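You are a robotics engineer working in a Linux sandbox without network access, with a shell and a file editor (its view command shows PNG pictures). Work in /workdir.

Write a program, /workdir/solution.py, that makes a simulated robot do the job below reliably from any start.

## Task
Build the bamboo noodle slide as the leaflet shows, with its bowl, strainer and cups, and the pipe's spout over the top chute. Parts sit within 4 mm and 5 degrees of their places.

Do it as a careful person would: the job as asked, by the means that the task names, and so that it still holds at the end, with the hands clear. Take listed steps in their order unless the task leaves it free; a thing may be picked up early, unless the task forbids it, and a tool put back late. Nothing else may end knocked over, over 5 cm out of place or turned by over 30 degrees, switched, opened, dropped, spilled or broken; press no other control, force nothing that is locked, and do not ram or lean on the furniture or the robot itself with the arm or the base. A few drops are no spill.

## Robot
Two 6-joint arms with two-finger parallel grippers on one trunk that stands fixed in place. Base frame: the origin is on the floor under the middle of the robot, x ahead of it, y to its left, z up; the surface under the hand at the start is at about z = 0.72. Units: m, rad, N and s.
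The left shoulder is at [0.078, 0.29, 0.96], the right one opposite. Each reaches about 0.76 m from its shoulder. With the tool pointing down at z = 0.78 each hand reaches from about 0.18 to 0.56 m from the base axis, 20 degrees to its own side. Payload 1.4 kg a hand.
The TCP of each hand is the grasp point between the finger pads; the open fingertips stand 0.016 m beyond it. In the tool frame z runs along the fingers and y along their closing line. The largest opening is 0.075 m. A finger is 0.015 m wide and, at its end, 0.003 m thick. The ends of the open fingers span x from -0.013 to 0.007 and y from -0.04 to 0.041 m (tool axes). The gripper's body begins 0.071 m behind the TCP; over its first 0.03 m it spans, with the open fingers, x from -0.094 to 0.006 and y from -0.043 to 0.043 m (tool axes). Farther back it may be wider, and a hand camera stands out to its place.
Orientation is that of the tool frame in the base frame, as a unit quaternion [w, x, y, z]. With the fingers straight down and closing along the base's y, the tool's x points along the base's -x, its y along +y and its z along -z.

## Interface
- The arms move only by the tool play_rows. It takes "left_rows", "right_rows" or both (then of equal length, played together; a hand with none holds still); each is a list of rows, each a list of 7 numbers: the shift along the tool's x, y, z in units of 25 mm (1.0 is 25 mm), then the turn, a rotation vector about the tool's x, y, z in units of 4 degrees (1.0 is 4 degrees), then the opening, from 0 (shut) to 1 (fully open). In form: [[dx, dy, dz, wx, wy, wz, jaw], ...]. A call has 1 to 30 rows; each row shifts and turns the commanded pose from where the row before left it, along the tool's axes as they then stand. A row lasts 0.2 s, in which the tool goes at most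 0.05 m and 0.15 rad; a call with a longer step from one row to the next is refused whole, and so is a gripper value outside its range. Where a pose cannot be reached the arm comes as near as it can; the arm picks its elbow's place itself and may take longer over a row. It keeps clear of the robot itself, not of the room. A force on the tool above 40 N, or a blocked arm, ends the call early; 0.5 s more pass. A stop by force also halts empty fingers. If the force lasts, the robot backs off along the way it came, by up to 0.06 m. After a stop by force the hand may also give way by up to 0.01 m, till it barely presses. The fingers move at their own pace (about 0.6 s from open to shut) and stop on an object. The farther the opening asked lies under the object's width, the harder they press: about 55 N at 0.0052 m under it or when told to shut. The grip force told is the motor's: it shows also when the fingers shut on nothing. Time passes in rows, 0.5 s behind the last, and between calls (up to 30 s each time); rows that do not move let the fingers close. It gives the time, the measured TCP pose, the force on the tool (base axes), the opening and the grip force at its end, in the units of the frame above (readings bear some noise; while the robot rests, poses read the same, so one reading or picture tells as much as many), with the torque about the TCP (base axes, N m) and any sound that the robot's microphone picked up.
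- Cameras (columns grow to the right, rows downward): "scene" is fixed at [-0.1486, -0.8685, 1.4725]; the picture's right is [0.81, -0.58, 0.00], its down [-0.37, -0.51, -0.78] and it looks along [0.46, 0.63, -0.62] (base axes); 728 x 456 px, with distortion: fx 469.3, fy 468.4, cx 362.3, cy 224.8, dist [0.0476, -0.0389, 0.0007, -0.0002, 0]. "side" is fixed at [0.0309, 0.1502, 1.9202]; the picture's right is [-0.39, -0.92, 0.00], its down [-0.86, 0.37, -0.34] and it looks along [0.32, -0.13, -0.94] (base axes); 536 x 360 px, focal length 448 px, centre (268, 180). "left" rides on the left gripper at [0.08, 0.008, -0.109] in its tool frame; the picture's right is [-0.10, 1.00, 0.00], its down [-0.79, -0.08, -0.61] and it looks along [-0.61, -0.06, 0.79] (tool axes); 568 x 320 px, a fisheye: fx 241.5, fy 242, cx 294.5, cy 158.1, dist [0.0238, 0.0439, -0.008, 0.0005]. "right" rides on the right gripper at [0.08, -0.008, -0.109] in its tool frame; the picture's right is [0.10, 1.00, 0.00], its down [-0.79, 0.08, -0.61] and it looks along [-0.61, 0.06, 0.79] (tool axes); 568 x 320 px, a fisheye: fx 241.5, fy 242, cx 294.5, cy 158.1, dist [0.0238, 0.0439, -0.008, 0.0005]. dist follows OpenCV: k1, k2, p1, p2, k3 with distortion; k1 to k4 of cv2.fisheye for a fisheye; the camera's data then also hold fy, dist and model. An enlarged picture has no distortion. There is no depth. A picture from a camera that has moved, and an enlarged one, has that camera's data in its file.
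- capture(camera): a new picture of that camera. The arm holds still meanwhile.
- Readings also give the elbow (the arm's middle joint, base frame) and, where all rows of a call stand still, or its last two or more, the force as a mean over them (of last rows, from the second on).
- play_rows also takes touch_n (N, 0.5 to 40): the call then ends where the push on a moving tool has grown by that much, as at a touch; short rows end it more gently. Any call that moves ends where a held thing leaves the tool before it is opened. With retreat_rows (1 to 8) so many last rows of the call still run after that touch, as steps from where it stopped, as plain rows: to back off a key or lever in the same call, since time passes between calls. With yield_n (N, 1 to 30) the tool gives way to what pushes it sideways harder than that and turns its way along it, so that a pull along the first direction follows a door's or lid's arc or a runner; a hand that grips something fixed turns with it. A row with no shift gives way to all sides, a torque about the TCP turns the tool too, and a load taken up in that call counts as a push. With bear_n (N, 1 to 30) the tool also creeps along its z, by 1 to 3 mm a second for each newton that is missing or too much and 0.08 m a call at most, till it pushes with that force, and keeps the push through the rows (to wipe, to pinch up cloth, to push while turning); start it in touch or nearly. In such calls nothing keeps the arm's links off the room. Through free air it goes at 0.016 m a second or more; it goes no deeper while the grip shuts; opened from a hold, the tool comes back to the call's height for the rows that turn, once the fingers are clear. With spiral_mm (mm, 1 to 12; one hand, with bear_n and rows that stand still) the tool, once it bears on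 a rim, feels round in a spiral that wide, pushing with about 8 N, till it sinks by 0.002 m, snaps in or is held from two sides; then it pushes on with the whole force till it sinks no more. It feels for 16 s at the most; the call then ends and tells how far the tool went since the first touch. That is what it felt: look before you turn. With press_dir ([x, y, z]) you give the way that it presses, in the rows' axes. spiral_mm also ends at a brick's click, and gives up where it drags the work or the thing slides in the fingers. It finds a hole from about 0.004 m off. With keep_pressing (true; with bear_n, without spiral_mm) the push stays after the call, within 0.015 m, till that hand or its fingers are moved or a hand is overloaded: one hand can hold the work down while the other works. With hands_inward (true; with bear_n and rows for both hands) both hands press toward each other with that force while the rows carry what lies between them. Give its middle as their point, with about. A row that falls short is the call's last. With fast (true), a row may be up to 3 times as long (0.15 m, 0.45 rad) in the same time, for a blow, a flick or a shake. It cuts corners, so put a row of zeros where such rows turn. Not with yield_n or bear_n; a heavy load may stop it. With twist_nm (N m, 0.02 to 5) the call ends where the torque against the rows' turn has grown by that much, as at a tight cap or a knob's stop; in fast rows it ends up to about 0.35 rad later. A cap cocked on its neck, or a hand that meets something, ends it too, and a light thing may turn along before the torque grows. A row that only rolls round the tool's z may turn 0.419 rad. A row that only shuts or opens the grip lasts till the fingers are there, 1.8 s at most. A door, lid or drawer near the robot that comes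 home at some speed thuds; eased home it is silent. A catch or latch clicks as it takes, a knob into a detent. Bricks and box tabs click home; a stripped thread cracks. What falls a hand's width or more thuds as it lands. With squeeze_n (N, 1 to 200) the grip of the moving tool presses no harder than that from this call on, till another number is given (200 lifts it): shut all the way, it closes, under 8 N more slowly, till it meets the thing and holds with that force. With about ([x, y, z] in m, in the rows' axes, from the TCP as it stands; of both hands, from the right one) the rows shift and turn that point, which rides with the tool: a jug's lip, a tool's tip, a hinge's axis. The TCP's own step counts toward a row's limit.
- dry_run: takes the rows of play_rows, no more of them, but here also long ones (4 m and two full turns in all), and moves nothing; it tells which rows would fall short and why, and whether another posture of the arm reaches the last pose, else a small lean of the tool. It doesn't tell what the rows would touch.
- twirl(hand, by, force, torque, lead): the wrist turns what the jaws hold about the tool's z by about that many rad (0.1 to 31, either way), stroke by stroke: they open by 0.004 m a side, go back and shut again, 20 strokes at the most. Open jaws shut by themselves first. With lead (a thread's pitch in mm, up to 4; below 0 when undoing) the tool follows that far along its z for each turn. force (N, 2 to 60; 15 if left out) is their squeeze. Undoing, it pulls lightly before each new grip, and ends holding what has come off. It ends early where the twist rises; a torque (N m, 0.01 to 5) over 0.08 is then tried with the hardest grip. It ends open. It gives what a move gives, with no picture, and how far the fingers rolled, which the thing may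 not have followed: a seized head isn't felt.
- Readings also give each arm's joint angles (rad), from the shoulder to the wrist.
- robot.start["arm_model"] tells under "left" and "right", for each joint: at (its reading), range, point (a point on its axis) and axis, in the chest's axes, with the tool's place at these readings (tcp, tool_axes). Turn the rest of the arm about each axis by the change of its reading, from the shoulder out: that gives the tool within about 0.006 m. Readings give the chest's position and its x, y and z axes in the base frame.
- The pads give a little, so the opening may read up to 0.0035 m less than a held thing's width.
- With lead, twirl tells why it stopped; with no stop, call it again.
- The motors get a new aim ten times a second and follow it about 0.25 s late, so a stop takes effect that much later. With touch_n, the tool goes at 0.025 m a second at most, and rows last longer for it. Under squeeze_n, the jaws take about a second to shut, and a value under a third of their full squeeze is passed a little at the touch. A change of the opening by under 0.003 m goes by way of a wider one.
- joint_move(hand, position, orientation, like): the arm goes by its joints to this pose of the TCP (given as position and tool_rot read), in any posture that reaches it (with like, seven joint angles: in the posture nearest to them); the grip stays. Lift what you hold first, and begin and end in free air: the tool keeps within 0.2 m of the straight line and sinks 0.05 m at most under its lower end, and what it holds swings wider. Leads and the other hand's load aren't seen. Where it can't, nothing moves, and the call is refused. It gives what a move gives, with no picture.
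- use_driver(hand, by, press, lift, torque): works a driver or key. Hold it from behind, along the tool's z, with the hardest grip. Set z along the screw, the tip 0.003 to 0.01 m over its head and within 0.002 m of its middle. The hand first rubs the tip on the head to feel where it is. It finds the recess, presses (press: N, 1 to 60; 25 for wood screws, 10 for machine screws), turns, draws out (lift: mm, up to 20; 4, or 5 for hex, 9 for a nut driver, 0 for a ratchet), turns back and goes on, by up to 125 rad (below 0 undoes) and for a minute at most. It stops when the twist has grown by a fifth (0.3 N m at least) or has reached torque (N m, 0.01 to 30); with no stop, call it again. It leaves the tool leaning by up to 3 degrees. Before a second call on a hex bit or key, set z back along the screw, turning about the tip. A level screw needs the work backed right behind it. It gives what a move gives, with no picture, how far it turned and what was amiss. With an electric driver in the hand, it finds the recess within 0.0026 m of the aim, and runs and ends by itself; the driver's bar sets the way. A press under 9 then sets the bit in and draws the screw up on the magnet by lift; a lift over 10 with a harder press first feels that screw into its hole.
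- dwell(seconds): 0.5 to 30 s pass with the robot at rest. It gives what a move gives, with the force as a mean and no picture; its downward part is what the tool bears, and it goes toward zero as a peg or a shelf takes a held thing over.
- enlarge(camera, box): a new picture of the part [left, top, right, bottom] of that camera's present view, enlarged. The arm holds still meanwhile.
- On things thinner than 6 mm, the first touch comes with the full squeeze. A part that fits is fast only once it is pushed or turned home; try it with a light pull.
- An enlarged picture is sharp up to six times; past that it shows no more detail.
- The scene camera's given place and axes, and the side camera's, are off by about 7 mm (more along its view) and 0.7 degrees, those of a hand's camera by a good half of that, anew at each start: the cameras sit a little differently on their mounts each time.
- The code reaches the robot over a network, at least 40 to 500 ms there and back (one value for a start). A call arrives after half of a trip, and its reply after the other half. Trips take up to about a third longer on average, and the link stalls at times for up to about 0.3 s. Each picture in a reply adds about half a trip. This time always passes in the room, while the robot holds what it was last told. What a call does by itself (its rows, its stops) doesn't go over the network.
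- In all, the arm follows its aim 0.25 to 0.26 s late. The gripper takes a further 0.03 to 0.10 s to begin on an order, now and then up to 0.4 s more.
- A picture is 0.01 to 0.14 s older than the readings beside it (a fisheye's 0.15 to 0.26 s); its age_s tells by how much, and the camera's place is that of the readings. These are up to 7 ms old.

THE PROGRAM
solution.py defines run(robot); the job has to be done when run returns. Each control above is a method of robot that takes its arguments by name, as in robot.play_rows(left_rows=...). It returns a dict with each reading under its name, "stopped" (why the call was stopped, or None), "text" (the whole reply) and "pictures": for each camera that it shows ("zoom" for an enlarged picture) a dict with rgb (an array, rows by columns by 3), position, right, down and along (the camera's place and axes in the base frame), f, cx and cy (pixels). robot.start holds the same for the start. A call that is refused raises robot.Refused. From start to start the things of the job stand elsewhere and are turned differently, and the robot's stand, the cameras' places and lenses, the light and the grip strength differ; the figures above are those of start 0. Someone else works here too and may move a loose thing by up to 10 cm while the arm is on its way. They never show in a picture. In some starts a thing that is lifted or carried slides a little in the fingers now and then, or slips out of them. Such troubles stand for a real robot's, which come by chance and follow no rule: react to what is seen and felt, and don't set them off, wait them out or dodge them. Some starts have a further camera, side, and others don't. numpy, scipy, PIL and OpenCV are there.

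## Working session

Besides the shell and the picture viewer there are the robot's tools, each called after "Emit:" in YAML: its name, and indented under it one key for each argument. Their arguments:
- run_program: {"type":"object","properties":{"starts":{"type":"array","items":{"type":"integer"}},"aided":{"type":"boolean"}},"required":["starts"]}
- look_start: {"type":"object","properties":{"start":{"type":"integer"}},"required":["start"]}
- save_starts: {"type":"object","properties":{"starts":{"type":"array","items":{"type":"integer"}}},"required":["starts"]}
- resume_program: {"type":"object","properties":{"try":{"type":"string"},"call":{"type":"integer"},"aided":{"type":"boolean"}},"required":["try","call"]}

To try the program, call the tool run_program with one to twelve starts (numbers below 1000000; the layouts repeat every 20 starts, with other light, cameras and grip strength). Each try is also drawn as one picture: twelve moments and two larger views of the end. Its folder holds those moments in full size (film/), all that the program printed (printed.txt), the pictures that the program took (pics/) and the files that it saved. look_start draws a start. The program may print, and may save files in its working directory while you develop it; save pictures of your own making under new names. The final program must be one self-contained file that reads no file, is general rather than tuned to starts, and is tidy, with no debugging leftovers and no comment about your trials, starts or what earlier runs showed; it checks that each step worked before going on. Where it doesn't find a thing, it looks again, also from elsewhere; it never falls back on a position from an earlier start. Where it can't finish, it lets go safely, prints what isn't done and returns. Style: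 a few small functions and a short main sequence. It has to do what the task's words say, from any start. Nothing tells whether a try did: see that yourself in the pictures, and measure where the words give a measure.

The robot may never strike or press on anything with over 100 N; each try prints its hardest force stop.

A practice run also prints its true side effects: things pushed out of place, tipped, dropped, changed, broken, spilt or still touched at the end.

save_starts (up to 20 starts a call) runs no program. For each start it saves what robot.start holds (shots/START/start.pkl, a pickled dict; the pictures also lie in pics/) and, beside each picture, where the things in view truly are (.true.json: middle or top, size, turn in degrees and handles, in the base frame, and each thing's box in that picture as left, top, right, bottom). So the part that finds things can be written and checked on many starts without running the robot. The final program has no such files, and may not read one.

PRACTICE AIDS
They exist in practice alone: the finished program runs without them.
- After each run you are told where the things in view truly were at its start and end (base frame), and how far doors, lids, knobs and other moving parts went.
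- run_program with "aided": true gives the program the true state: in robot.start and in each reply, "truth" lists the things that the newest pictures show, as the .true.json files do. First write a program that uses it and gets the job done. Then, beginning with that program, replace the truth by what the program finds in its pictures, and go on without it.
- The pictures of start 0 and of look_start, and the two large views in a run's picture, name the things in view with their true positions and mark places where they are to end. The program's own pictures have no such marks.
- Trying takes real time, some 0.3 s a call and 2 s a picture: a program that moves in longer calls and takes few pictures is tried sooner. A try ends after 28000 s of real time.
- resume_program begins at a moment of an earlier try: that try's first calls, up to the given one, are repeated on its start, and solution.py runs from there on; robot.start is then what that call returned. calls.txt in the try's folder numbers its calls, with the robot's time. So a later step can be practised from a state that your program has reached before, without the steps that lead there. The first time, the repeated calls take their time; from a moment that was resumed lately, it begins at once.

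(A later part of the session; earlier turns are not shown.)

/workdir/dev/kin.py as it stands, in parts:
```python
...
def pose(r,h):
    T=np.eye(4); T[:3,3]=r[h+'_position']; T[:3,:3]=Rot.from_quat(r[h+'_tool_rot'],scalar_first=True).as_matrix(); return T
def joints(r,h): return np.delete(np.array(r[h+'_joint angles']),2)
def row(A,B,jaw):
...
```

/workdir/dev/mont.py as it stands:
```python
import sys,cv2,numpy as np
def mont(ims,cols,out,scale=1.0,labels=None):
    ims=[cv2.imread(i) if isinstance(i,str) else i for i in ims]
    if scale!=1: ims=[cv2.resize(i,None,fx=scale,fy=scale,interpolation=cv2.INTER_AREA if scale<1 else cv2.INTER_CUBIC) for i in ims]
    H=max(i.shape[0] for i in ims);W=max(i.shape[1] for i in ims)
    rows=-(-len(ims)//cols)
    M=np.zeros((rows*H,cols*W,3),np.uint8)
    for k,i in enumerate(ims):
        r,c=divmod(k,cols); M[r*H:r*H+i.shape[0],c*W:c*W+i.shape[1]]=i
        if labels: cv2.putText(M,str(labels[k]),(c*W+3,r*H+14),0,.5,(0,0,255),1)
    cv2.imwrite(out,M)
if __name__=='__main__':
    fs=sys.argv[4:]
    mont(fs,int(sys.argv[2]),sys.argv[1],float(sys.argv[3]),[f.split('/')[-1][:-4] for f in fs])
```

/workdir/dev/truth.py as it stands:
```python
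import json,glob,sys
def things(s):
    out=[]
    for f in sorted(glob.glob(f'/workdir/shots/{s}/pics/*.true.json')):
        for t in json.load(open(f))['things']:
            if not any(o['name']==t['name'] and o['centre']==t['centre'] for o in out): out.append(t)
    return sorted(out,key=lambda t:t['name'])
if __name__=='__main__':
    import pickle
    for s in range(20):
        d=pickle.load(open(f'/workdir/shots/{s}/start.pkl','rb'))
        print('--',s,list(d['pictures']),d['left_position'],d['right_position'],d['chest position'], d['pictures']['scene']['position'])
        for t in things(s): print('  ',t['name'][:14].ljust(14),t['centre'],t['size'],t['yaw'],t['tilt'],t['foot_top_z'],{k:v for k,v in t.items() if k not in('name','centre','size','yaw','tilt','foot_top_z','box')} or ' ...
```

View /workdir/v/m.png

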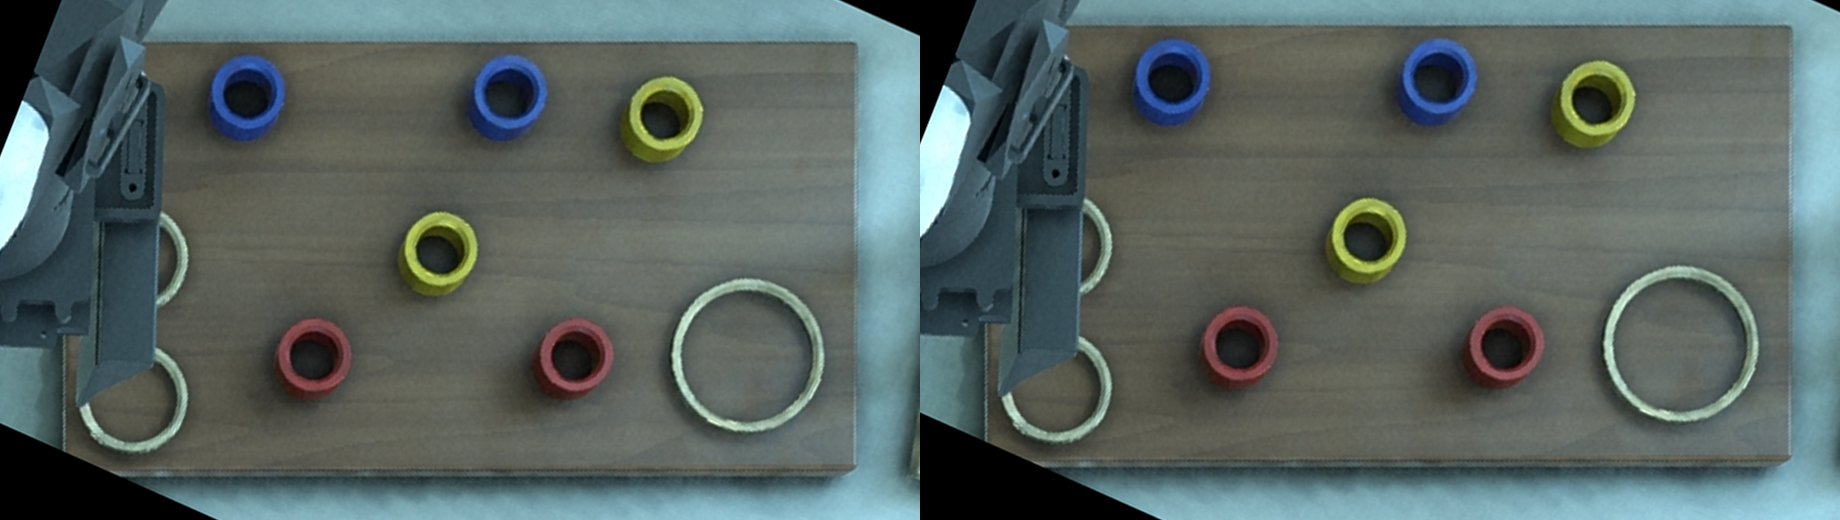

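```bash
cd /workdir; cat > dev/p1_geom.py <<'E'
"""Builds the bamboo noodle slide in the order that its leaflet shows.

Every part has a model. Pictures are matched against the models' edges, which gives the places
of the parts, the true place of each camera, and how a part sits in the hand.
"""
import itertools

import cv2
import numpy as np
from scipy import ndimage
from scipy.optimize import least_squares
from scipy.spatial.transform import Rotation

# ---------------------------------------------------------------- frames

X, Y, Z = np.eye(3)
inv, norm = np.linalg.inv, np.linalg.norm


def shift(x=0.0, y=0.0, z=0.0):
    T = np.eye(4)
    T[:3, 3] = x, y, z
    return T


def turn(axis, angle):
    """Frames turned about the x (0), y (1) or z (2) axis."""
    angle = np.asarray(angle, float)
    T = np.zeros(angle.shape + (4, 4))
    i, j = (axis + 1) % 3, (axis + 2) % 3
    T[..., 3, 3] = T[..., axis, axis] = 1
    T[..., i, i] = T[..., j, j] = np.cos(angle)
    T[..., j, i] = np.sin(angle)
    T[..., i, j] = -np.sin(angle)
    return T


def frame(six):
    """The frame of a shift and a rotation vector."""
    T = shift(*six[:3])
    T[:3, :3] = cv2.Rodrigues(np.array(six[3:6], float))[0]
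    return T


def unframe(T):
    return np.r_[T[:3, 3], Rotation.from_matrix(T[:3, :3]).as_rotvec()]


def apply(T, points):
    return np.asarray(points) @ np.swapaxes(T[..., :3, :3], -1, -2) + (T[:3, 3] if T.ndim == 2 else T[..., None, :3, 3])


def unit(v):
    return v / np.maximum(norm(v, axis=-1, keepdims=True), 1e-12)


def yaw_of(T):
    return np.arctan2(T[1, 0] - T[0, 1], T[0, 0] + T[1, 1])


def wrap(angle):
    return (angle + np.pi) % (2 * np.pi) - np.pi


# ---------------------------------------------------------------- the arms' kinematics

SIDE = {"left": 1.0, "right": -1.0}
JOINT_LOW = np.array([-2.583, -1.536, 0.035, -1.536, 0.035, -2.059])
JOINT_HIGH = np.array([3.019, 2.059, 3.054, 1.536, 3.107, 2.059])


def links(hand, q):
    """Frames of the six links; the last is the tool's."""
    q, s = np.asarray(q, float), -SIDE[hand]
    a = shift(0.06, -0.3 * s, 0.96) @ turn(2, s * q[..., 0])
    b = a @ shift(0.02) @ turn(1, q[..., 1])
    c = b @ shift(z=0.264) @ turn(1, q[..., 2])
    d = c @ shift(-0.06, 0, 0.245) @ turn(1, q[..., 3])
    e = d @ shift(z=0.074) @ turn(0, s * (q[..., 4] - np.pi / 2))
    return a, b, c, d, e, e @ turn(2, s * q[..., 5]) @ shift(0.044, 0, 0.1663)


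def forward(hand, q):
    return links(hand, q)[-1]


def inverse(hand, T):
    """Joint angles for tool frames; NaN where the arm is too short."""
    s, R = -SIDE[hand], T[..., :3, :3]
    wrist = T[..., :3, 3] - 0.044 * R[..., 0] - 0.1663 * R[..., 2] - [0.06, -0.3 * s, 0.96]
    swing = np.arctan2(wrist[..., 1], wrist[..., 0])
    M = turn(2, -swing)[..., :3, :3] @ R
    pitch = np.arctan2(M[..., 0, 2], M[..., 2, 2]) % (2 * np.pi)
    r = np.hypot(wrist[..., 0], wrist[..., 1]) - 0.02 - 0.074 * np.sin(pitch)
    z = wrist[..., 2] - 0.074 * np.cos(pitch)
    upper, fore = 0.264, np.hypot(0.06, 0.245)
    with np.errstate(invalid="ignore"):
        bend = np.arccos((r * r + z * z - upper ** 2 - fore ** 2) / (2 * upper * fore))
    shoulder = np.arctan2(r, z) - np.arctan2(fore * np.sin(bend), upper + fore * np.cos(bend))
    elbow = bend + np.arctan2(0.06, 0.245)
    return np.stack([s * swing, shoulder, elbow, pitch - shoulder - elbow,
                     np.pi / 2 - s * np.arcsin(np.clip(M[..., 1, 2], -1, 1)),
                     s * np.arctan2(M[..., 1, 0], M[..., 1, 1])], -1)


E
cat > dev/p2_mesh.py <<'E'
# ---------------------------------------------------------------- meshes

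class Mesh:
    """Quads with a colour each. Flat ones lie under everything else and are drawn first."""

    def __init__(self, grids):
        """grids: (points[rows, columns, 3], a colour for each strip between rows, flat)."""
        quads = [np.stack([g[:-1, :-1], g[:-1, 1:], g[1:, 1:], g[1:, :-1]], 2).reshape(-1, 4, 3) for g, _, _ in grids]
        self.grids, self.quads = grids, np.concatenate(quads)
        self.colour = np.concatenate([np.repeat(np.array(c, float), g.shape[1] - 1, 0) for g, c, _ in grids])
        self.flat = np.concatenate([np.full(len(q), flat) for q, (_, _, flat) in zip(quads, grids)])
        self.normal = unit(np.cross(self.quads[:, 2] - self.quads[:, 0], self.quads[:, 3] - self.quads[:, 1]))
        self.centre = self.quads.mean(1)
        self._find_edges()

    def _find_edges(self):
        ends = np.stack([self.quads, np.roll(self.quads, -1, 1)], 2).reshape(-1, 2, 3)
        faces = {}
        for k in np.flatnonzero(norm(ends[:, 0] - ends[:, 1], axis=1) > 1e-6):
            faces.setdefault(tuple(np.round(ends[k].sum(0) * 2e5 + 0.123).astype(int)), []).append(k)
        pairs = np.array([(v[0], v[-1]) for v in faces.values()])
        self.edge_index, self.edges, self.sides = pairs[:, 0], ends[pairs[:, 0]], pairs // 4
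        a, b = self.sides.T
        self.marked = ((a == b) | ((self.normal[a] * self.normal[b]).sum(1) < 0.8)
                       | (self.colour[a] != self.colour[b]).any(1))


def lathe(profile, at=np.eye(4), sides=24, flat=False):
    """A turned shape. profile: (radius mm, height mm, colour up to the next point), solid on its left."""
    rows, colours = [], []
    for (r0, z0, colour), (r1, z1, _) in zip(profile, profile[1:]):
        pieces = int(np.hypot(r1 - r0, z1 - z0) / 14) + 1
        rows += list(np.linspace((r0, z0), (r1, z1), pieces, endpoint=False))
        colours += [colour] * pieces
    r, z = np.array(rows + [profile[-1][:2]]).T[:, :, None] / 1000
    angle = np.linspace(0, 2 * np.pi, sides + 1)
    return [(apply(at, np.stack([r * np.cos(angle), r * np.sin(angle), z + 0 * angle], -1)), colours, flat)]


def sheet(corners, colour, step=0.02, flat=False):
    """A quad, its corners counter-clockwise as seen from outside, cut into small ones."""
    a, b, c, d = np.array(corners, float)
    columns, rows = (int(norm(e - a) / step + 1e-6) + 2 for e in (b, d))
    return [(np.linspace(np.linspace(a, b, columns), np.linspace(d, c, columns), rows), [colour] * (rows - 1), flat)]


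def prism(bottom, top, colour, step=0.02, flat=False):
    """The solid between two quads, both counter-clockwise as seen from the top."""
    walls = [[bottom[i], bottom[(i + 1) % 4], top[(i + 1) % 4], top[i]] for i in range(4)]
    return sum((sheet(f, colour, step, flat) for f in walls + [top, bottom[::-1]]), [])


def block(low, high, colour, **options):
    plan = [(low[0], low[1]), (high[0], low[1]), (high[0], high[1]), (low[0], high[1])]
    return prism([(*p, low[2]) for p in plan], [(*p, high[2]) for p in plan], colour, **options)


E
cat > dev/p4_view.py <<'E'
# ---------------------------------------------------------------- pictures

TONES = np.array([[1, -1, 0], [0.5, 0.5, -1], [0.2, 0.2, 0.2]], np.float32)


def tones(rgb):
    """Two hues and a brightness whose differences depend on neither exposure nor colour cast."""
    return np.log(np.asarray(rgb, np.float32) + 12) @ TONES.T


def camera_frame(picture):
    T = shift(*picture["position"])
    T[:3, :3] = Rotation.from_matrix(np.array([picture[k] for k in ("right", "down", "along")]).T).as_matrix()
    return T


class View:
    """A picture, with the best known frame of its camera and how unsure that is."""

    def __init__(self, picture, pose=None, doubt=(0.004, 0.01)):
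        self.picture, self.doubt = picture, doubt
        self.pose = camera_frame(picture) if pose is None else pose
        self.size = np.array(picture["rgb"].shape[1::-1])
        self.focal = np.array([picture["f"], picture.get("fy", picture["f"])])
        self.middle = np.array([picture["cx"], picture["cy"]])
        self.tones = tones(cv2.GaussianBlur(picture["rgb"].astype(np.float32), (0, 0), 0.7))
        self.blockers = []

    def pixels(self, P):
        """Pixels of points given in the camera's frame."""
        k = self.picture.get("dist", np.zeros(5))
        if self.picture.get("model") == "fisheye":
            r = np.maximum(np.hypot(P[..., :1], P[..., 1:2]), 1e-9)
            angle = np.minimum(np.arctan2(r, P[..., 2:]), 1.7)
            p = P[..., :2] / r * angle * np.polyval([*k[3::-1], 1], angle ** 2)
        else:
            p = P[..., :2] / np.maximum(P[..., 2:], 1e-3)
            if np.any(k):
                r2 = np.minimum((p * p).sum(-1, keepdims=True), 1.2)
                p = p * (np.polyval([k[4], k[1], k[0], 1], r2) + 2 * (p @ k[[3, 2]])[..., None]) + r2 * k[[3, 2]]
        return p * self.focal + self.middle

    def project(self, points):
        return self.pixels(apply(inv(self.pose), points))

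    def shows(self, pixels, border=3):
        inside = ((pixels >= border) & (pixels < self.size - 1 - border)).all(-1)
        if self.picture.get("model") == "fisheye":
            inside &= norm((pixels - self.middle) / self.focal, axis=-1) < 1.1
        return inside

    def sample(self, pixels, image=None):
        flat = np.asarray(pixels, np.float32).reshape(len(pixels), -1, 2)
        found = cv2.remap(self.tones if image is None else image, flat, None, cv2.INTER_LINEAR,
                          borderMode=cv2.BORDER_REPLICATE)
        return found.reshape(pixels.shape[:-1] + found.shape[2:])


class Sketch:
    """What a view should show of some bodies (each with a mesh and a pose), face by face."""

    def __init__(self, view, bodies):
        self.view, self.bodies = view, list(bodies) + view.blockers
        to_camera = [inv(view.pose) @ b.pose for b in self.bodies]
        quads = np.concatenate([apply(T, b.mesh.quads) for T, b in zip(to_camera, self.bodies)])
        self.normal = np.concatenate([b.mesh.normal @ T[:3, :3].T for T, b in zip(to_camera, self.bodies)])
        upward = self.normal @ view.pose[2, :3]
        colour = np.concatenate([b.mesh.colour for b in self.bodies]) * (0.8 + 0.2 * upward[:, None])
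        self.colour = np.vstack([colour, TABLE_GREY])
        self.owner = np.r_[np.repeat(np.arange(len(self.bodies)), [len(b.mesh.quads) for b in self.bodies]), -1]
        centre, corners = quads.mean(1), view.pixels(quads)
        self.offset = (centre * self.normal).sum(1)
        self.front = self.offset < 0
        shown = np.flatnonzero(self.front & (quads[..., 2] > 0.015).all(1)
                               & (corners.max(1) > 0).all(1) & (corners.min(1) < view.size).all(1))
        depth = norm(centre, axis=1) + 10 * np.concatenate([b.mesh.flat for b in self.bodies])
        corners = np.round(np.clip(corners, -3e4, 3e4) * 8).astype(np.int32)
        self.faces = np.full(view.size[::-1], -1, np.int32)
        for face in shown[np.argsort(-depth[shown])]:
            cv2.fillConvexPoly(self.faces, corners[face], int(face), 8, 3)

    def face_at(self, pixels):
        u, v = np.clip(np.round(pixels), 0, self.view.size - 1).astype(int).T
        return self.faces[v, u]

    def edges(self, body, spacing=4.0):
        """Points on the body's visible edges, the edges' normals in the picture, and the step in tone across."""
        view, mesh, index = self.view, body.mesh, self.bodies.index(body)
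        T = inv(view.pose) @ body.pose
        a, b = self.front[self.owner[:-1] == index][mesh.sides].T
        ends = mesh.edges[(a != b) | (a & mesh.marked)]
        ends = ends[(apply(T, ends)[..., 2] > 0.015).all(1)]
        along = np.diff(view.pixels(apply(T, ends)), axis=1)[:, 0]
        length = np.cumsum(np.minimum(norm(along, axis=1), 200))
        marks = np.arange(spacing / 2, length[-1] if len(length) else 0, spacing)
        k = np.searchsorted(length, marks)
        share = (length[k] - marks) / np.minimum(norm(along[k], axis=1), 200)
        points = ends[k, 1] + share[:, None] * (ends[k, 0] - ends[k, 1])
        seen, normals = apply(T, points), unit(along[k]) @ [[0, 1], [-1, 0]]
        pixels = view.pixels(seen)
        sides = [self.face_at(pixels + d * normals) for d in (-1.6, 1.6)]
        good = view.shows(pixels) & ((self.owner[sides[0]] == index) | (self.owner[sides[1]] == index))
        for face in sides + [self.face_at(pixels)]:
            meets = self.offset[face] / np.minimum((self.normal[face] * seen).sum(1), -1e-9)
            good &= (face < 0) | ((1 - meets) * norm(seen, axis=1) < 0.004)
        step = tones(self.colour[sides[1]]) - tones(self.colour[sides[0]])
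        good &= norm(step, axis=1) > 0.06
        return points[good], normals[good], step[good]


def likeness(found, expected):
    """How well steps in tone match the expected ones: 0 to 1."""
    size = norm(expected, axis=-1)
    along = np.maximum((found * expected).sum(-1) / size, 0)
    return along ** 3 / (((found * found).sum(-1) + 1e-6) * (along + 0.3 * size + 0.02))


def edge_profiles(view, pixels, normals, steps, reach):
    """For each edge point, the likeness and the sharpness at each offset along its normal."""
    stride = max(0.5, reach / 12)
    offsets = np.arange(-np.ceil(reach / stride), np.ceil(reach / stride) + 1) * stride
    line = pixels[:, None] + offsets[:, None] * normals[:, None]
    half = max(1.0, stride) * normals[:, None]
    found = view.sample(line + half) - view.sample(line - half)
    return offsets, likeness(found, steps[:, None]), (found * steps[:, None]).sum(-1)


def match_edges(view, pixels, normals, steps, reach):
    """The offset of the best matching edge near each point, and how well it matches."""
    offsets, like, sharp = edge_profiles(view, pixels, normals, steps, reach)
    before, here, after = sharp[:, :-2], sharp[:, 1:-1], sharp[:, 2:]
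    merit = like[:, 1:-1] * ((here >= before) & (here > after)) * np.exp(-(offsets[1:-1] / reach) ** 2)
    best = np.arange(len(merit)), merit.argmax(1)
    fine = 0.5 * (before - after)[best] / np.minimum((before + after - 2 * here)[best], -1e-9)
    return offsets[1:-1][best[1]] + np.clip(fine, -0.5, 0.5) * (offsets[1] - offsets[0]), merit[best]


E
cat > dev/dv.py <<'E'
import json,pickle,glob,sys,os
sys.path.insert(0,'/workdir/dev')
for _f in sorted(glob.glob('/workdir/dev/p[0-9]*_*.py')): exec(compile(open(_f).read(),_f,'exec'))
from mont import mont
from truth import things
np.set_printoptions(precision=4,suppress=True,linewidth=170)
def load(p):
    c={k:(np.array(v) if isinstance(v,list) else v) for k,v in json.load(open(p+'.json')).items()}; c['rgb']=cv2.imread(p+'.png')[:,:,::-1].copy(); return c
def rpose(r,h):
    T=np.eye(4); T[:3,3]=r[h+'_position']; T[:3,:3]=Rotation.from_quat(r[h+'_tool_rot'],scalar_first=True).as_matrix(); return T
def overlay(view,bodies,which=None,k=2):
    im=cv2.resize(view.picture['rgb'][:,:,::-1],None,fx=k,fy=k,interpolation=cv2.INTER_CUBIC); sk=Sketch(view,bodies)
    for b in which or bodies:
        p,n,s=sk.edges(b,3.0)
        if len(p):
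            for u in view.project(apply(b.pose,p)): cv2.circle(im,tuple(np.round((u+.5)*k-.5).astype(int)),0 if k<3 else 1,(255,0,255),-1)
    return im
def synth(view,bodies):
    sk=Sketch(view,bodies); return np.clip(sk.colour[sk.faces],0,255).astype('u1')[:,:,::-1].copy()
class B:
    def __init__(s,mesh,pose): s.mesh,s.pose=mesh,pose
E
python3 - <<'E'
import cv2,numpy as np
im=cv2.imread('runs/003_start0/pics/005_zoom.png')[:,:,::-1].astype(float)
w=im[60:90,150:250].mean((0,1)); print('table',w)
def c(n,im,x,y,w): print(n,(im[y-1:y+2,x-1:x+2].mean((0,1))/w*200).round())
for n,x,y in[('wood',230,340),('red',250,255),('redin',223,240),('yel',167,345),('blue',319,425),('white',372,402),('ring',330,195),('hole',223,255),('chute',530,300),('chuterim',513,300)]: c(n,im,x,y,w)
im=cv2.imread('runs/002_start0/pics/005_zoom.png')[:,:,::-1].astype(float); w=im[390:420,10:40].mean((0,1)); print(w)
for n,x,y in[('green',345,230),('node',345,213),('yband',342,262),('bband',478,287),('rband',495,432),('peg',354,163),('holder',340,380),('wband',597,220),('strainrim',225,400),('strainin',150,400),('holderring',240,303),('cup',15,275)]: c(n,im,x,y,w)
E
```

```text
table [160.322      211.92166667 221.473     ]
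wood [141. 108.  89.]
red [181.  74.  74.]
redin [44. 36. 35.]
yel [230. 195.  88.]
blue [ 60.  85. 155.]
white [148. 145. 146.]
ring [181. 165. 140.]
hole [44. 31. 28.]
chute [128. 125.  96.]
chuterim [178. 181. 141.]
[49.72       72.25333333 84.15666667]
green [388. 415. 208.]
node [275. 301. 155.]
yband [630. 466. 132.]
bband [205. 269. 445.]
rband [567. 201. 179.]
peg [920. 706. 584.]
holder [768. 632. 483.]
wband [579. 518. 462.]
strainrim [883. 705. 582.]
strainin [393. 329. 200.]
holderring [753. 631. 486.]
cup [626. 568. 517.]
```

```bash
cd /workdir; cat > dev/p3_shapes.py <<'E'
TABLE, DECK = 0.72, 0.735
TABLE_GREY = (190, 190, 190)
WOOD, PALE, WHITE = (130, 95, 76), (215, 195, 155), (195, 195, 195)
RED, YELLOW, BLUE = (180, 66, 62), (225, 185, 70), (55, 80, 155)
def dim(c,k): return tuple(k*x for x in c)
BP=dict(r1=(-76.5,-57),r2=(54,-57),y1=(-14,-3),y2=(98.5,64),b1=(-109.5,74.8),b2=(21,74.8),w=(-170,75),c1=(-165,-76),c2=(-165,-3),bowl=(145.5,-52),sock=(18.3,13.2,35),cup=(27.5,23,21),big=(38.5,33,21),deck=(15,))
def board_grids(P):
    dk=P['deck'][0]
    g=block((-.2,-.108,0),(.2,.108,dk/1000),WOOD,flat=True)
    def ring(at,ro,ri,h,c,k): return lathe([(ro,dk,c),(ro,h,c),(ri,h,dim(c,k)),(ri,dk,c)],shift(*np.array(at)/1000))
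    for n,c in dict(r1=RED,r2=RED,y1=YELLOW,y2=YELLOW,b1=BLUE,b2=BLUE,w=WHITE).items(): g+=ring(P[n],*P['sock'],c,.55)
    for n in('c1','c2'): g+=ring(P[n],*P['cup'],PALE,.8)
    return g+ring(P['bowl'],*P['big'],PALE,.8)
E
cat > dev/t1.py <<'E'
from dv import *
import time
L=pickle.load(open('/workdir/runs/005_start0/log.pkl','rb'))
board=B(Mesh(board_grids(BP)),shift(.433,-.099,.72)@turn(2,np.radians(-89)))
def coarse(view,bodies,reach=36):
    sk=Sketch(view,bodies); P,N,S=[],[],[]
    for b in bodies:
        p,n,s=sk.edges(b,5); P.append(view.project(apply(b.pose,p)));N.append(n);S.append(s)
    P,N,S=map(np.concatenate,(P,N,S)); best=(0,)
    g=np.arange(-reach,reach+1,3.); G=np.stack(np.meshgrid(g,g),-1).reshape(-1,2)
    sm=cv2.GaussianBlur(view.tones,(0,0),1.5)
    Q=P[:,None]+G
    sc=likeness(view.sample(Q+2.5*N[:,None],sm)-view.sample(Q-2.5*N[:,None],sm),S[:,None]).mean(0)
    d=G[sc.argmax()]/view.focal
    view.pose=view.pose@frame([0,0,0,d[1],-d[0],0]); return sc.max()
def fit(view,bodies,reaches=(10,8,6,4,3,2,2)):
    for reach in reaches:
        sk=Sketch(view,bodies); W,N,S=[],[],[]
        for b in bodies:
            p,n,s=sk.edges(b); W.append(apply(b.pose,p));N.append(n);S.append(s)
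        W,N,S=map(np.concatenate,(W,N,S)); px=view.project(W); off,m=match_edges(view,px,N,S,reach)
        C=apply(inv(view.pose),W)
        J=np.stack([((view.pixels(apply(frame(-e*1e-5),C))-px)*N).sum(1)/1e-5 for e in np.eye(6)],1)
        d=np.zeros(6)
        for it in range(6):
            w=m**2/(1+((off-J@d)/(reach/4))**2)
            d=np.linalg.solve((J.T*w)@J+np.diag([1/.02**2]*3+[1/.1**2]*3),(J.T*w)@off)
        view.pose=view.pose@frame(d)
    return m.mean(),np.sqrt((w*(off-J@d)**2).sum()/w.sum())
if __name__=='__main__':
  out=[];ims=[]
  for i,e in enumerate(L[:-1]):
    if e['tag']!='pic': continue
    h=e['h']; v=View(e['r']['pictures'][h]); p0=v.pose.copy(); t=time.time()
    c=coarse(v,[board]); m=fit(v,[board]); r=L[i-1]['r']
    print(i,h[0],'%.2f %.2f %.2f t%.1f'%(c,*m,time.time()-t),((v.pose[:3,3]-p0[:3,3])*1e3).round(1),np.degrees(unframe(v.pose@inv(p0))[3:]).round(1))
    out.append(dict(i=i,h=h,pose=v.pose,p0=p0,m=m,q=np.delete(r[h+'_joint angles'],2),cmd=L[i-1]['cmd'],tool=rpose(r,h))); ims.append(overlay(v,[board]))
  pickle.dump(out,open('/workdir/dev/cal0.pkl','wb')); mont(ims[::14],2,'/workdir/v/m.png',.8)
E
cd dev; python3 t1.py
```

```text
2 l 0.29 0.28 0.39 t0.1 [-10.8  -1.    4.4] [ 0.4 -2.2  1.4]
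4 l 0.31 0.30 0.39 t0.1 [-10.6  -2.6   2.1] [-0.2 -2.   2. ]
6 l 0.29 0.32 0.39 t0.1 [-12.1  -1.3  -0.8] [ 0.  -2.6 -1.7]
8 l 0.40 0.33 0.41 t0.1 [-1.2 -3.8  5.7] [ 0.2 -0.5  0.4]
12 l 0.36 0.32 0.39 t0.1 [ 0.5 -5.4  6.8] [ 0.3 -1.  -0.6]
14 l 0.34 0.32 0.37 t0.1 [-8.6  1.9 -0.3] [ 0.5 -1.9 -1. ]
16 l 0.32 0.29 0.30 t0.1 [-8.5 -5.7  0.9] [ 0.  -3.   0.5]
18 l 0.41 0.36 0.37 t0.1 [-8.  -2.6  4.9] [ 1.1 -0.6 -0.5]
20 l 0.35 0.29 0.37 t0.1 [-6.6  3.1  0.9] [-1.6 -1.2  1.5]
24 l 0.39 0.29 0.36 t0.1 [-3.  -0.4  3.3] [-0.6 -1.   0.1]
26 l 0.42 0.36 0.36 t0.1 [-5.6 -2.6  5.1] [-0.1 -1.4  0.7]
28 l 0.26 0.29 0.36 t0.1 [-9.9  1.5  5.1] [ 1.4 -2.5 -1.5]
30 l 0.25 0.28 0.41 t0.1 [-8.8  8.  -0.4] [ 0.8 -1.6 -0.5]
32 l 0.34 0.27 0.39 t0.1 [-8.2 -3.8  0. ] [-1.  -2.3  0.9]
36 l 0.33 0.27 0.39 t0.1 [-8.4  0.1  2. ] [ 0.2 -1.6 -0.1]
38 l 0.33 0.30 0.33 t0.1 [-8.7 -1.1  2.2] [-0.2 -2.  -0. ]
40 l 0.30 0.28 0.40 t0.1 [-9.9 -0.6 -1.2] [ 0.2 -2.6 -0.9]
42 l 0.27 0.31 0.40 t0.1 [-8.1 -6.1 -3. ] [-0.4 -2.4  1.8]
44 l 0.32 0.30 0.37 t0.1 [-11.6  -8.2  -6.7] [ 1.1 -2.2  0.3]
48 l 0.30 0.31 0.37 t0.1 [-11.8 -11.2  -4.8] [ 0.8 -2.3  0.8]
50 l 0.33 0.34 0.41 t0.1 [ -8.8 -11.1   0.3] [-0.4 -3.6  0.9]
52 l 0.31 0.29 0.40 t0.1 [-12.9  -3.   -3.6] [ 0.9 -1.7 -1.1]
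54 l 0.31 0.27 0.38 t0.1 [-6.8 -7.8  0.5] [ 0.6 -0.7  2.1]
56 l 0.31 0.25 0.40 t0.1 [-13.9   0.9   1.4] [-0.9 -2.4  0.4]
60 l 0.31 0.25 0.41 t0.1 [-11.9   0.7   2.5] [-0.7 -2.7  0.2]
62 l 0.37 0.30 0.38 t0.1 [-2.9 -4.8  7.8] [-0.7 -2.8  1. ]
64 l 0.29 0.25 0.33 t0.1 [-4.7  2.5  1.7] [ 0.6 -2.1 -1.2]
69 r 0.20 0.38 0.39 t0.1 [-7.9 -4.5  1.1] [-0.5  4.9 -3. ]
71 r 0.22 0.35 0.32 t0.1 [-2.7 -7.1 -9.4] [ 1.2  2.4 -3.5]
73 r 0.29 0.32 0.36 t0.1 [12.8 -9.3 -4.4] [-1.3  4.5 -1.8]
75 r 0.26 0.33 0.38 t0.1 [ 0.7 -6.2 -5. ] [-0.3  4.5 -2.1]
79 r 0.31 0.32 0.38 t0.1 [ 2.1 -7.5 -6.1] [-0.3  4.1 -1.2]
81 r 0.21 0.33 0.42 t0.1 [  1.2 -20.4 -18.3] [-1.5  4.  -3.4]
83 r 0.36 0.32 0.40 t0.1 [  4.  -11.9  -3.3] [-1.3  3.6  0.5]
85 r 0.27 0.32 0.38 t0.1 [11.8 -9.  -4.6] [-0.2  4.2 -0.5]
87 r 0.23 0.34 0.40 t0.1 [ -3.  -19.1 -14.2] [-1.7  3.2 -3.2]
91 r 0.24 0.33 0.40 t0.1 [ -1.  -18.6 -14.2] [-1.7  3.1 -2.5]
93 r 0.44 0.39 0.37 t0.1 [ 5.2 -8.8 -2.8] [ 0.2  4.1 -0. ]
95 r 0.24 0.33 0.39 t0.1 [ -2.4 -16.  -17.9] [-0.1  3.9 -3. ]
97 r 0.40 0.38 0.36 t0.1 [ 0.7 -8.9 -4.1] [-1.   2.6 -0.3]
99 r 0.32 0.31 0.38 t0.1 [  5.4 -11.6  -2.7] [-0.8  4.5 -1. ]
103 r 0.31 0.31 0.37 t0.1 [ 3.6 -9.9 -3.6] [-0.8  4.  -2. ]
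105 r 0.20 0.27 0.42 t0.1 [ -4.4 -14.8 -11.8] [-2.9  4.7 -3.6]
107 r 0.43 0.32 0.39 t0.1 [  5.  -12.8  -7.8] [-1.3  3.7  0.5]
109 r 0.20 0.32 0.34 t0.1 [ -6.8  -7.6 -14.8] [ 0.8  3.5 -3.1]
111 r 0.21 0.38 0.35 t0.1 [ -4.7 -13.9 -16.4] [ 0.6  2.9 -3.6]
115 r 0.25 0.35 0.35 t0.1 [ -5.9 -13.  -16.3] [ 0.2  3.3 -1.7]
117 r 0.34 0.37 0.30 t0.1 [  6.1 -11.7  -6.4] [1.4 4.5 0.9]
119 r 0.43 0.38 0.33 t0.1 [ 13.3 -10.3   0.4] [ 1.8  5.7 -1.8]
121 r 0.25 0.30 0.41 t0.1 [16.4 -5.  -6.8] [-1.5  4.  -3.8]
123 r 0.21 0.22 0.37 t0.1 [ 11.3  -2.7 -10. ] [-2.9  5.7 -1.2]
127 r 0.19 0.22 0.40 t0.1 [14.5 -3.5 -8.7] [-0.8  4.5 -1.6]
129 r 0.23 0.36 0.39 t0.1 [ 7.  -0.8 -3.3] [ 0.5  3.  -3.5]
131 r 0.37 0.36 0.39 t0.1 [  6.8 -10.   -3.4] [-0.3  4.7 -0.5]
```

View /workdir/v/m.png

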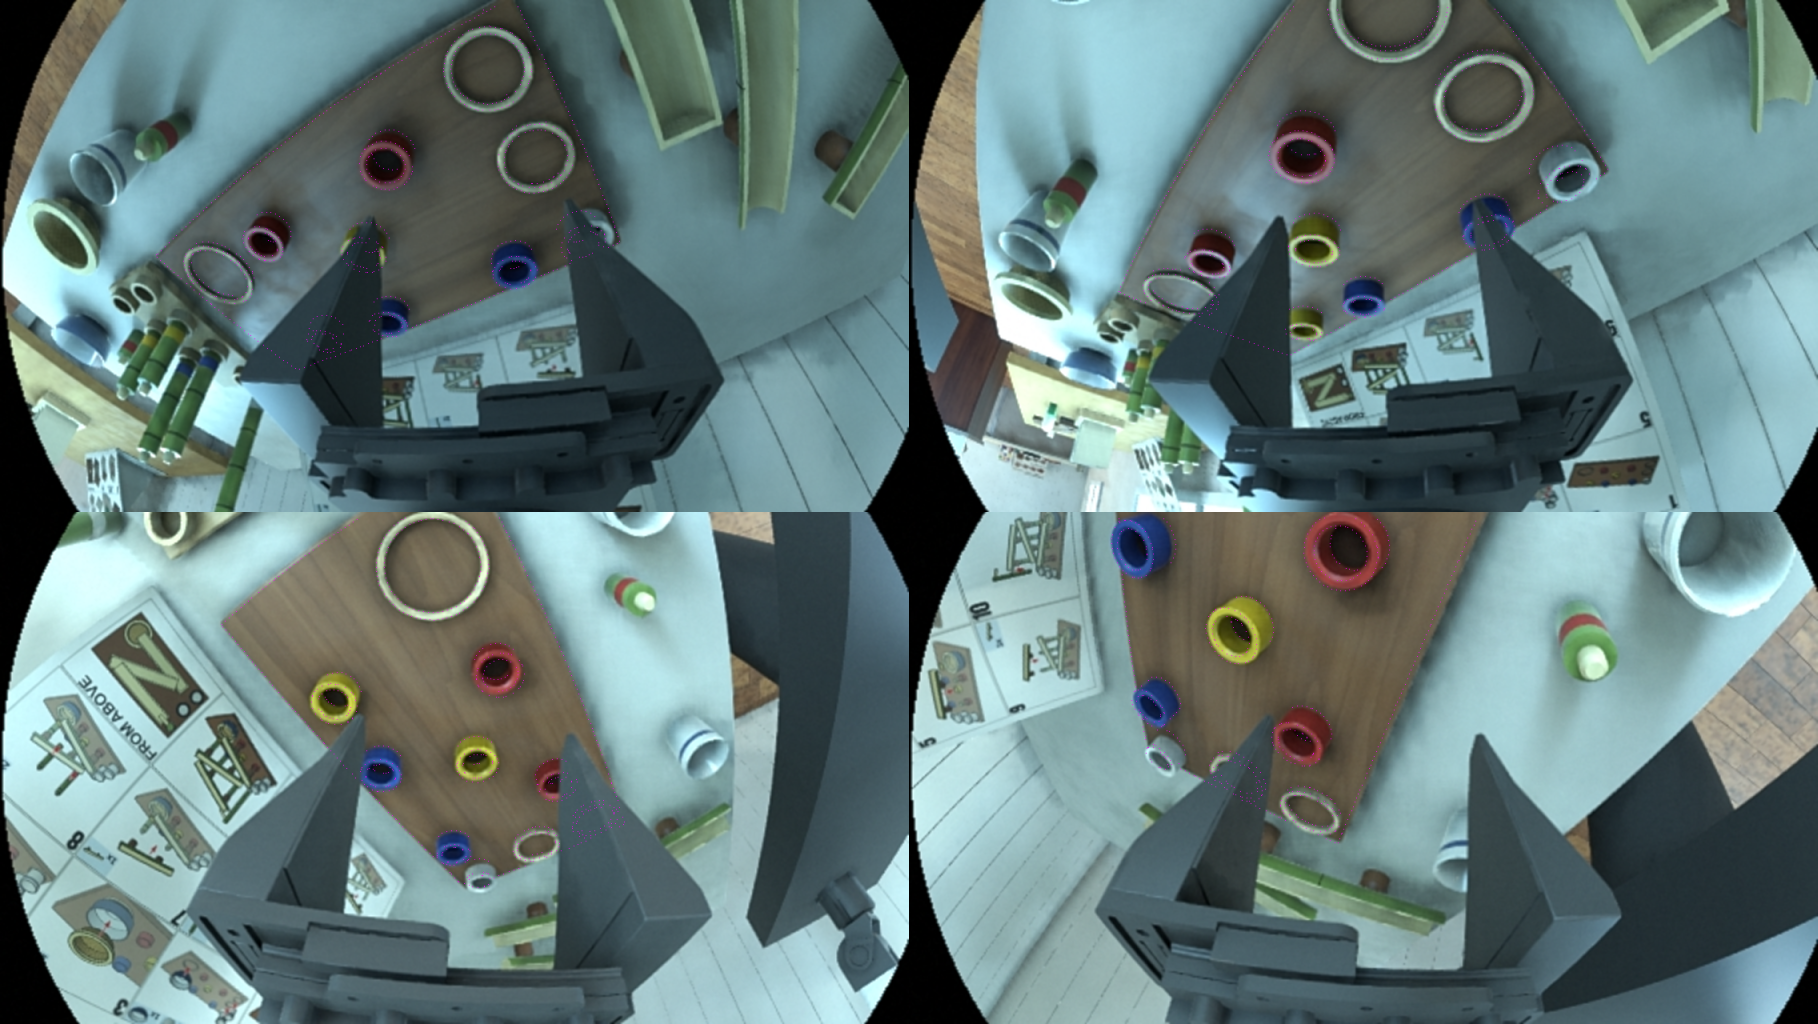

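```bash
cd /workdir/dev; cat > ba.py <<'E'
from dv import *
from scipy.spatial import cKDTree
def flatq(grids): return np.concatenate([np.stack([g[:-1, :-1], g[:-1, 1:], g[1:, 1:], g[1:, :-1]], 2).reshape(-1, 4, 3) for g, _, _ in grids])
def bundle(views,models,bodies,reaches,fixed=(),sig=3.,verbose=True):
    """models: name->(fn,P dict); bodies: list of B with .model (name or None), .dofs (list of 0..5), optional .only (views idx); views have .doubt"""
    keys=[(m,k,i) for m,(fn,P) in models.items() for k in P for i in range(len(P[k])) if (m,k) not in fixed and (m,k,i) not in fixed]
    v0=[v.pose.copy() for v in views]
    for reach in reaches:
        info={}
        for m,(fn,P) in models.items():
            mesh=Mesh(fn(P)); D=[]
            for (mm,k,i) in keys:
                if mm!=m: continue
                for eps in(1e-3,-1e-3):
                    Q=dict(P); Q[k]=tuple(x+eps*(j==i) for j,x in enumerate(P[k])); q=flatq(fn(Q))
                    if q.shape==mesh.quads.shape: break
                d=(q-mesh.quads)/eps; D.append(np.stack([d,np.roll(d,-1,1)],2).reshape(-1,2,3)[mesh.edge_index])
            t=np.linspace(.02,.98,25); pts=mesh.edges[:,None,0]+t[None,:,None]*(mesh.edges[:,None,1]-mesh.edges[:,None,0])
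            info[m]=(cKDTree(pts.reshape(-1,3)),np.array(D),t,[j for j,kk in enumerate(keys) if kk[0]==m])
            for b in bodies:
                if b.model==m: b.mesh=mesh
        nk=len(keys); N=nk+6*len(bodies)+6*len(views); rows=[]
        for vi,v in enumerate(views):
            bs=[b for b in bodies if vi in getattr(b,'only',[vi])]; sk=Sketch(v,bs)
            for b in bs:
                bi=bodies.index(b); p,n,s=sk.edges(b)
                if len(p)<2: continue
                T=inv(v.pose)@b.pose; C=apply(T,p); px=v.pixels(C); rc=reach*getattr(v,'k',1); off,mm=match_edges(v,px,n,s,rc)
                G=np.stack([((v.pixels(C+e*1e-6)-px)*n).sum(1)/1e-6 for e in np.eye(3)],1); Gb=G@T[:3,:3]
                J=np.zeros((len(p),N)); o=nk+6*len(bodies)+6*vi
                J[:,o:o+6]=-np.c_[G,np.cross(C,G)]; J[:,nk+6*bi:nk+6*bi+6]=np.c_[Gb,np.cross(p,Gb)]
                if b.model and len(info[b.model][3]):
                    tree,D,t,cols=info[b.model]; e,k=np.divmod(tree.query(p)[1],25)
                    J[:,cols]=((D[:,e,0]*(1-t[k])[:,None]+D[:,e,1]*t[k][:,None])*Gb).sum(-1).T
                from scipy import sparse
                rows.append((sparse.csr_matrix(J),off,mm,np.full(len(p),rc)))
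        J=sparse.vstack([r[0] for r in rows]); off,mm,rc=(np.concatenate([r[i] for r in rows]) for i in(1,2,3))
        pr=np.r_[np.full(nk,1/sig**2),np.concatenate([[1/.02**2 if i in b.dofs and i<3 else 1/.2**2 if i in b.dofs else 1e14 for i in range(6)] for b in bodies]),np.concatenate([np.repeat(1/np.array(v.doubt)**2,3) for v in views])]
        pr[:nk]*=4
        pull=np.r_[np.zeros(nk+6*len(bodies)),np.concatenate([unframe(inv(v.pose)@p) for v,p in zip(views,v0)])]
        d=np.zeros(N)
        for it in range(5):
            w=mm**2/(1+((off-J@d)/(rc/4))**2); Jw=J.multiply(w[:,None]).T
            d=np.linalg.solve((Jw@J).toarray()+np.diag(pr),Jw@off+pr*pull)
        for x,(m,k,i) in zip(d,keys):
            P=models[m][1]; P[k]=tuple(float(y+x*(j==i)) for j,y in enumerate(P[k]))
        for bi,b in enumerate(bodies): b.pose=b.pose@frame(d[nk+6*bi:nk+6*bi+6])
        for vi,v in enumerate(views): v.pose=v.pose@frame(d[nk+6*len(bodies)+6*vi:][:6])
    if verbose:
        print('rms %.2f merit %.2f'%(np.sqrt((w*(off-J@d)**2).sum()/w.sum()),mm.mean()))
        for m,(fn,P) in models.items(): print(m,'dict('+','.join(f"{k}={tuple(round(x,2) for x in v)}" for k,v in P.items())+')')
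E
cat > t2.py <<'E'
from ba import *
L=pickle.load(open('/workdir/runs/005_start0/log.pkl','rb')); C=pickle.load(open('cal0.pkl','rb'))
views=[View(L[c['i']]['r']['pictures'][c['h']],c['pose'],(.02,.1)) for c in C]
board=B(None,shift(.433,-.099,.72)@turn(2,np.radians(-89))); board.model='b'; board.dofs=[]
bundle(views,{'b':(board_grids,BP)},[board],[3,3,2,2,2,1.5,1.5,1.5])
for c,v in zip(C,views): c['pose']=v.pose
pickle.dump(C,open('cal1.pkl','wb'))
zs=[View(load(f'/workdir/runs/003_start0/pics/00{i}_zoom'),doubt=(.02,.1)) for i in(4,5,6,7)]
from t1 import coarse,fit
for z in zs: coarse(z,[board],60); fit(z,[board])
bundle(zs,{'b':(board_grids,dict(BP))},[board],[3,3,2,2,2,1.5,1.5,1.5],sig=.3)
for z in zs: print(unframe(z.pose))
mont([overlay(zs[1],[board],k=3)[500:1400,500:1700]],1,'/workdir/v/m.png')
E
python3 t2.py
```

```text
rms 0.27 merit 0.37
b dict(r1=(-77.84, -54.92),r2=(54.67, -54.7),y1=(-13.92, -0.99),y2=(99.6, 67.43),b1=(-112.03, 77.86),b2=(20.76, 77.97),w=(-179.93, 77.47),c1=(-168.45, -73.56),c2=(-168.72, -1.83),bowl=(145.08, -51.28),sock=(18.82, 11.39, 31.07),cup=(28.23, 22.51, 18.55),big=(38.95, 33.57, 19.1),deck=(16.2,))
rms 0.25 merit 0.34
b dict(r1=(-77.89, -54.7),r2=(54.56, -54.74),y1=(-13.97, -1.27),y2=(99.43, 67.09),b1=(-111.82, 77.57),b2=(20.87, 77.64),w=(-179.85, 77.35),c1=(-168.68, -73.25),c2=(-168.8, -1.79),bowl=(145.09, -51.51),sock=(18.76, 11.94, 31.38),cup=(28.21, 22.71, 18.58),big=(38.5, 33.17, 18.95),deck=(15.99,))
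[0.2538 0.0186 1.0853 1.8972 1.6987 0.6218]
[0.2549 0.0185 1.0863 1.8983 1.7018 0.6187]
[0.2542 0.0187 1.085  1.8968 1.6988 0.6206]
[0.2549 0.0183 1.0864 1.8985 1.7021 0.6188]
```

View /workdir/v/m.png

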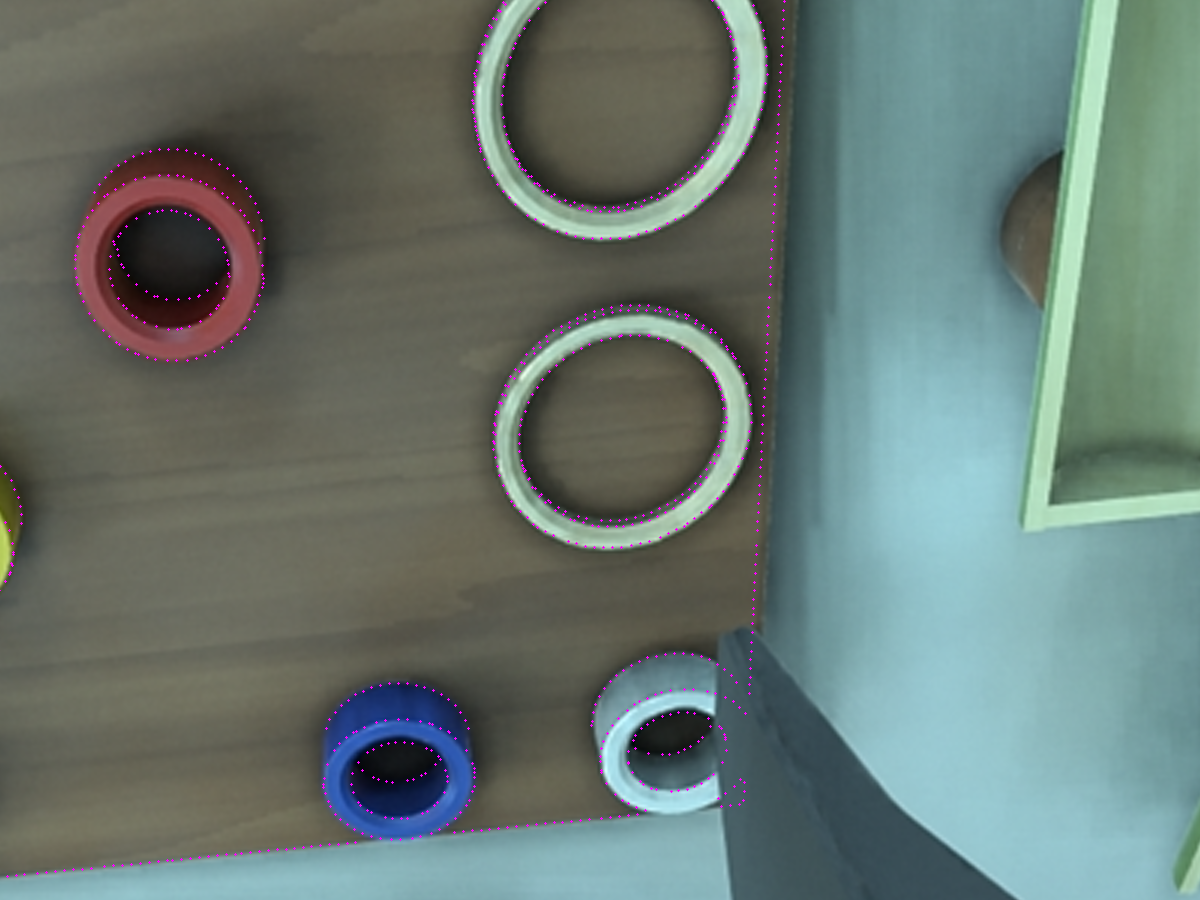

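```bash
cd /workdir/dev; python3 - <<'E'
s=open('p4_view.py').read()
a=s.index('def edge_profiles')
s=s[:a]+'''def match_edges(view, pixels, normals, steps, reach):
    """The offset of the best matching edge near each point, and how well it matches."""
    stride = max(0.5, reach / 12)
    offsets = np.arange(-np.ceil(reach / stride) - 1, np.ceil(reach / stride) + 2) * stride
    line = pixels[:, None] + offsets[:, None] * normals[:, None]
    ahead, behind = (view.sample(line + s * max(1.0, stride) * normals[:, None]) for s in (1, -1))
    like = likeness(tones(ahead) - tones(behind), steps[:, None])
    sharp = ((ahead - behind) @ TONES.T * steps[:, None]).sum(-1)
    sharp = np.where(like > 0.02, norm(ahead - behind, axis=-1), 0)
    before, here, after = sharp[:, :-2], sharp[:, 1:-1], sharp[:, 2:]
    merit = like[:, 1:-1] * ((here >= before) & (here > after)) * np.exp(-(offsets[1:-1] / reach) ** 2)
    best = np.arange(len(merit)), merit.argmax(1)
    fine = 0.5 * (before - after)[best] / np.minimum((before + after - 2 * here)[best], -1e-9)
    return offsets[1:-1][best[1]] + np.clip(fine, -0.5, 0.5) * stride, merit[best]


'''
s=s.replace("    sharp = ((ahead - behind) @ TONES.T * steps[:, None]).sum(-1)\n","")
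s=s.replace('self.tones = tones(cv2.GaussianBlur(picture["rgb"].astype(np.float32), (0, 0), 0.7))','self.rgb = cv2.GaussianBlur(picture["rgb"].astype(np.float32), (0, 0), 0.7)').replace('self.tones if image','self.rgb if image')
open('p4_view.py','w').write(s)
s=open('t1.py').read().replace('cv2.GaussianBlur(view.tones,(0,0),1.5)','tones(cv2.GaussianBlur(view.rgb,(0,0),1.5))');open('t1.py','w').write(s)
s=open('p3_shapes.py').read()
s=s[:s.index('BP=')]+'''BP=dict(r1=(-76.3,-54),r2=(53.7,-54),y1=(-13.7,-1.1),y2=(97.6,66),b1=(-109.8,76.2),b2=(20.4,76.3),w=(-176.4,76),c1=(-165.3,-72),c2=(-165.4,-1.8),bowl=(142.3,-50.4),sock=(18.3,12.6,35,1.5),cup=(27.5,23,22),big=(38,33,22),deck=(19,1.5,1.5),plate=(-200,-108,200,108))
def board_grids(P):
    dk,bv,z0=P['deck']; x0,y0,x1,y1=P['plate']
    def rect(i,z): return np.array([(x0+i,y0+i,z),(x1-i,y0+i,z),(x1-i,y1-i,z),(x0+i,y1-i,z)])/1000
    def walls(a,b): return sum((sheet([a[i],a[(i+1)%4],b[(i+1)%4],b[i]],WOOD,.0207,True) for i in range(4)),[])
    g=walls(rect(0,z0),rect(0,dk-bv))+walls(rect(0,dk-bv),rect(bv,dk))+sheet(rect(bv,dk),WOOD,.0207,True)
    def ring(at,ro,ri,h,c,k): return lathe([(ro,dk,c),(ro,h,c),(ri,h,dim(c,k)),(ri,dk,c)],shift(*np.array(at)/1000))
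    ro,ri,h,ch=P['sock']
    for n,c in dict(r1=RED,r2=RED,y1=YELLOW,y2=YELLOW,b1=BLUE,b2=BLUE,w=WHITE).items(): g+=lathe([(ro,dk,c),(ro,h,c),(ri+ch,h,c),(ri,h-ch,dim(c,.5)),(ri,dk,dim(WOOD,.3)),(0,dk,c)],shift(*np.array(P[n])/1000))
    for n in('c1','c2'): g+=ring(P[n],*P['cup'],PALE,.8)
    return g+ring(P['bowl'],*P['big'],PALE,.8)
'''
open('p3_shapes.py','w').write(s)
s=open('t2.py').read()
s=s.replace("bundle(views,{'b':(board_grids,BP)},[board],[3,3,2,2,2,1.5,1.5,1.5])","""from t1 import coarse,fit
board.mesh=Mesh(board_grids(BP))
for v in views: fit(v,[board],(5,4,3,2))
FX=[('b','r1'),('b','r2'),('b','sock',2)]
bundle(views,{'b':(board_grids,BP)},[board],[3,3,2,2,2,1.5,1.5,1.5],FX)""").replace("sig=.3","FX,sig=.3")
open('t2.py','w').write(s)
E
python3 t2.py
```

```text
rms 0.23 merit 0.35
b dict(r1=(-76.3, -54),r2=(53.7, -54),y1=(-13.58, -1.7),y2=(97.67, 65.07),b1=(-109.11, 75.78),b2=(20.7, 75.71),w=(-175.83, 75.68),c1=(-164.86, -72.19),c2=(-164.85, -2.14),bowl=(142.47, -51.09),sock=(18.05, 12.05, 35.0, 0.24),cup=(27.26, 22.14, 23.96),big=(38.08, 33.08, 24.04),deck=(19.51, 0.15, 3.06),plate=(-197.8, -106.32, 198.05, 106.52))
rms 0.22 merit 0.31
b dict(r1=(-76.3, -54),r2=(53.7, -54),y1=(-13.57, -1.64),y2=(97.92, 65.17),b1=(-109.02, 75.77),b2=(20.8, 75.66),w=(-175.98, 75.68),c1=(-165.11, -72.05),c2=(-165.02, -2.12),bowl=(142.38, -51.0),sock=(18.07, 12.32, 35.0, 0.63),cup=(27.17, 21.89, 24.01),big=(37.84, 32.72, 23.91),deck=(19.34, 0.03, 3.07),plate=(-197.65, -106.33, 197.85, 106.44))
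[0.2655 0.0169 1.0812 1.9029 1.705  0.6026]
[0.2574 0.0178 1.0822 1.8964 1.6969 0.6163]
[0.2586 0.0178 1.0827 1.898  1.6986 0.614 ]
[0.2583 0.018  1.0823 1.8971 1.6975 0.6141]
```

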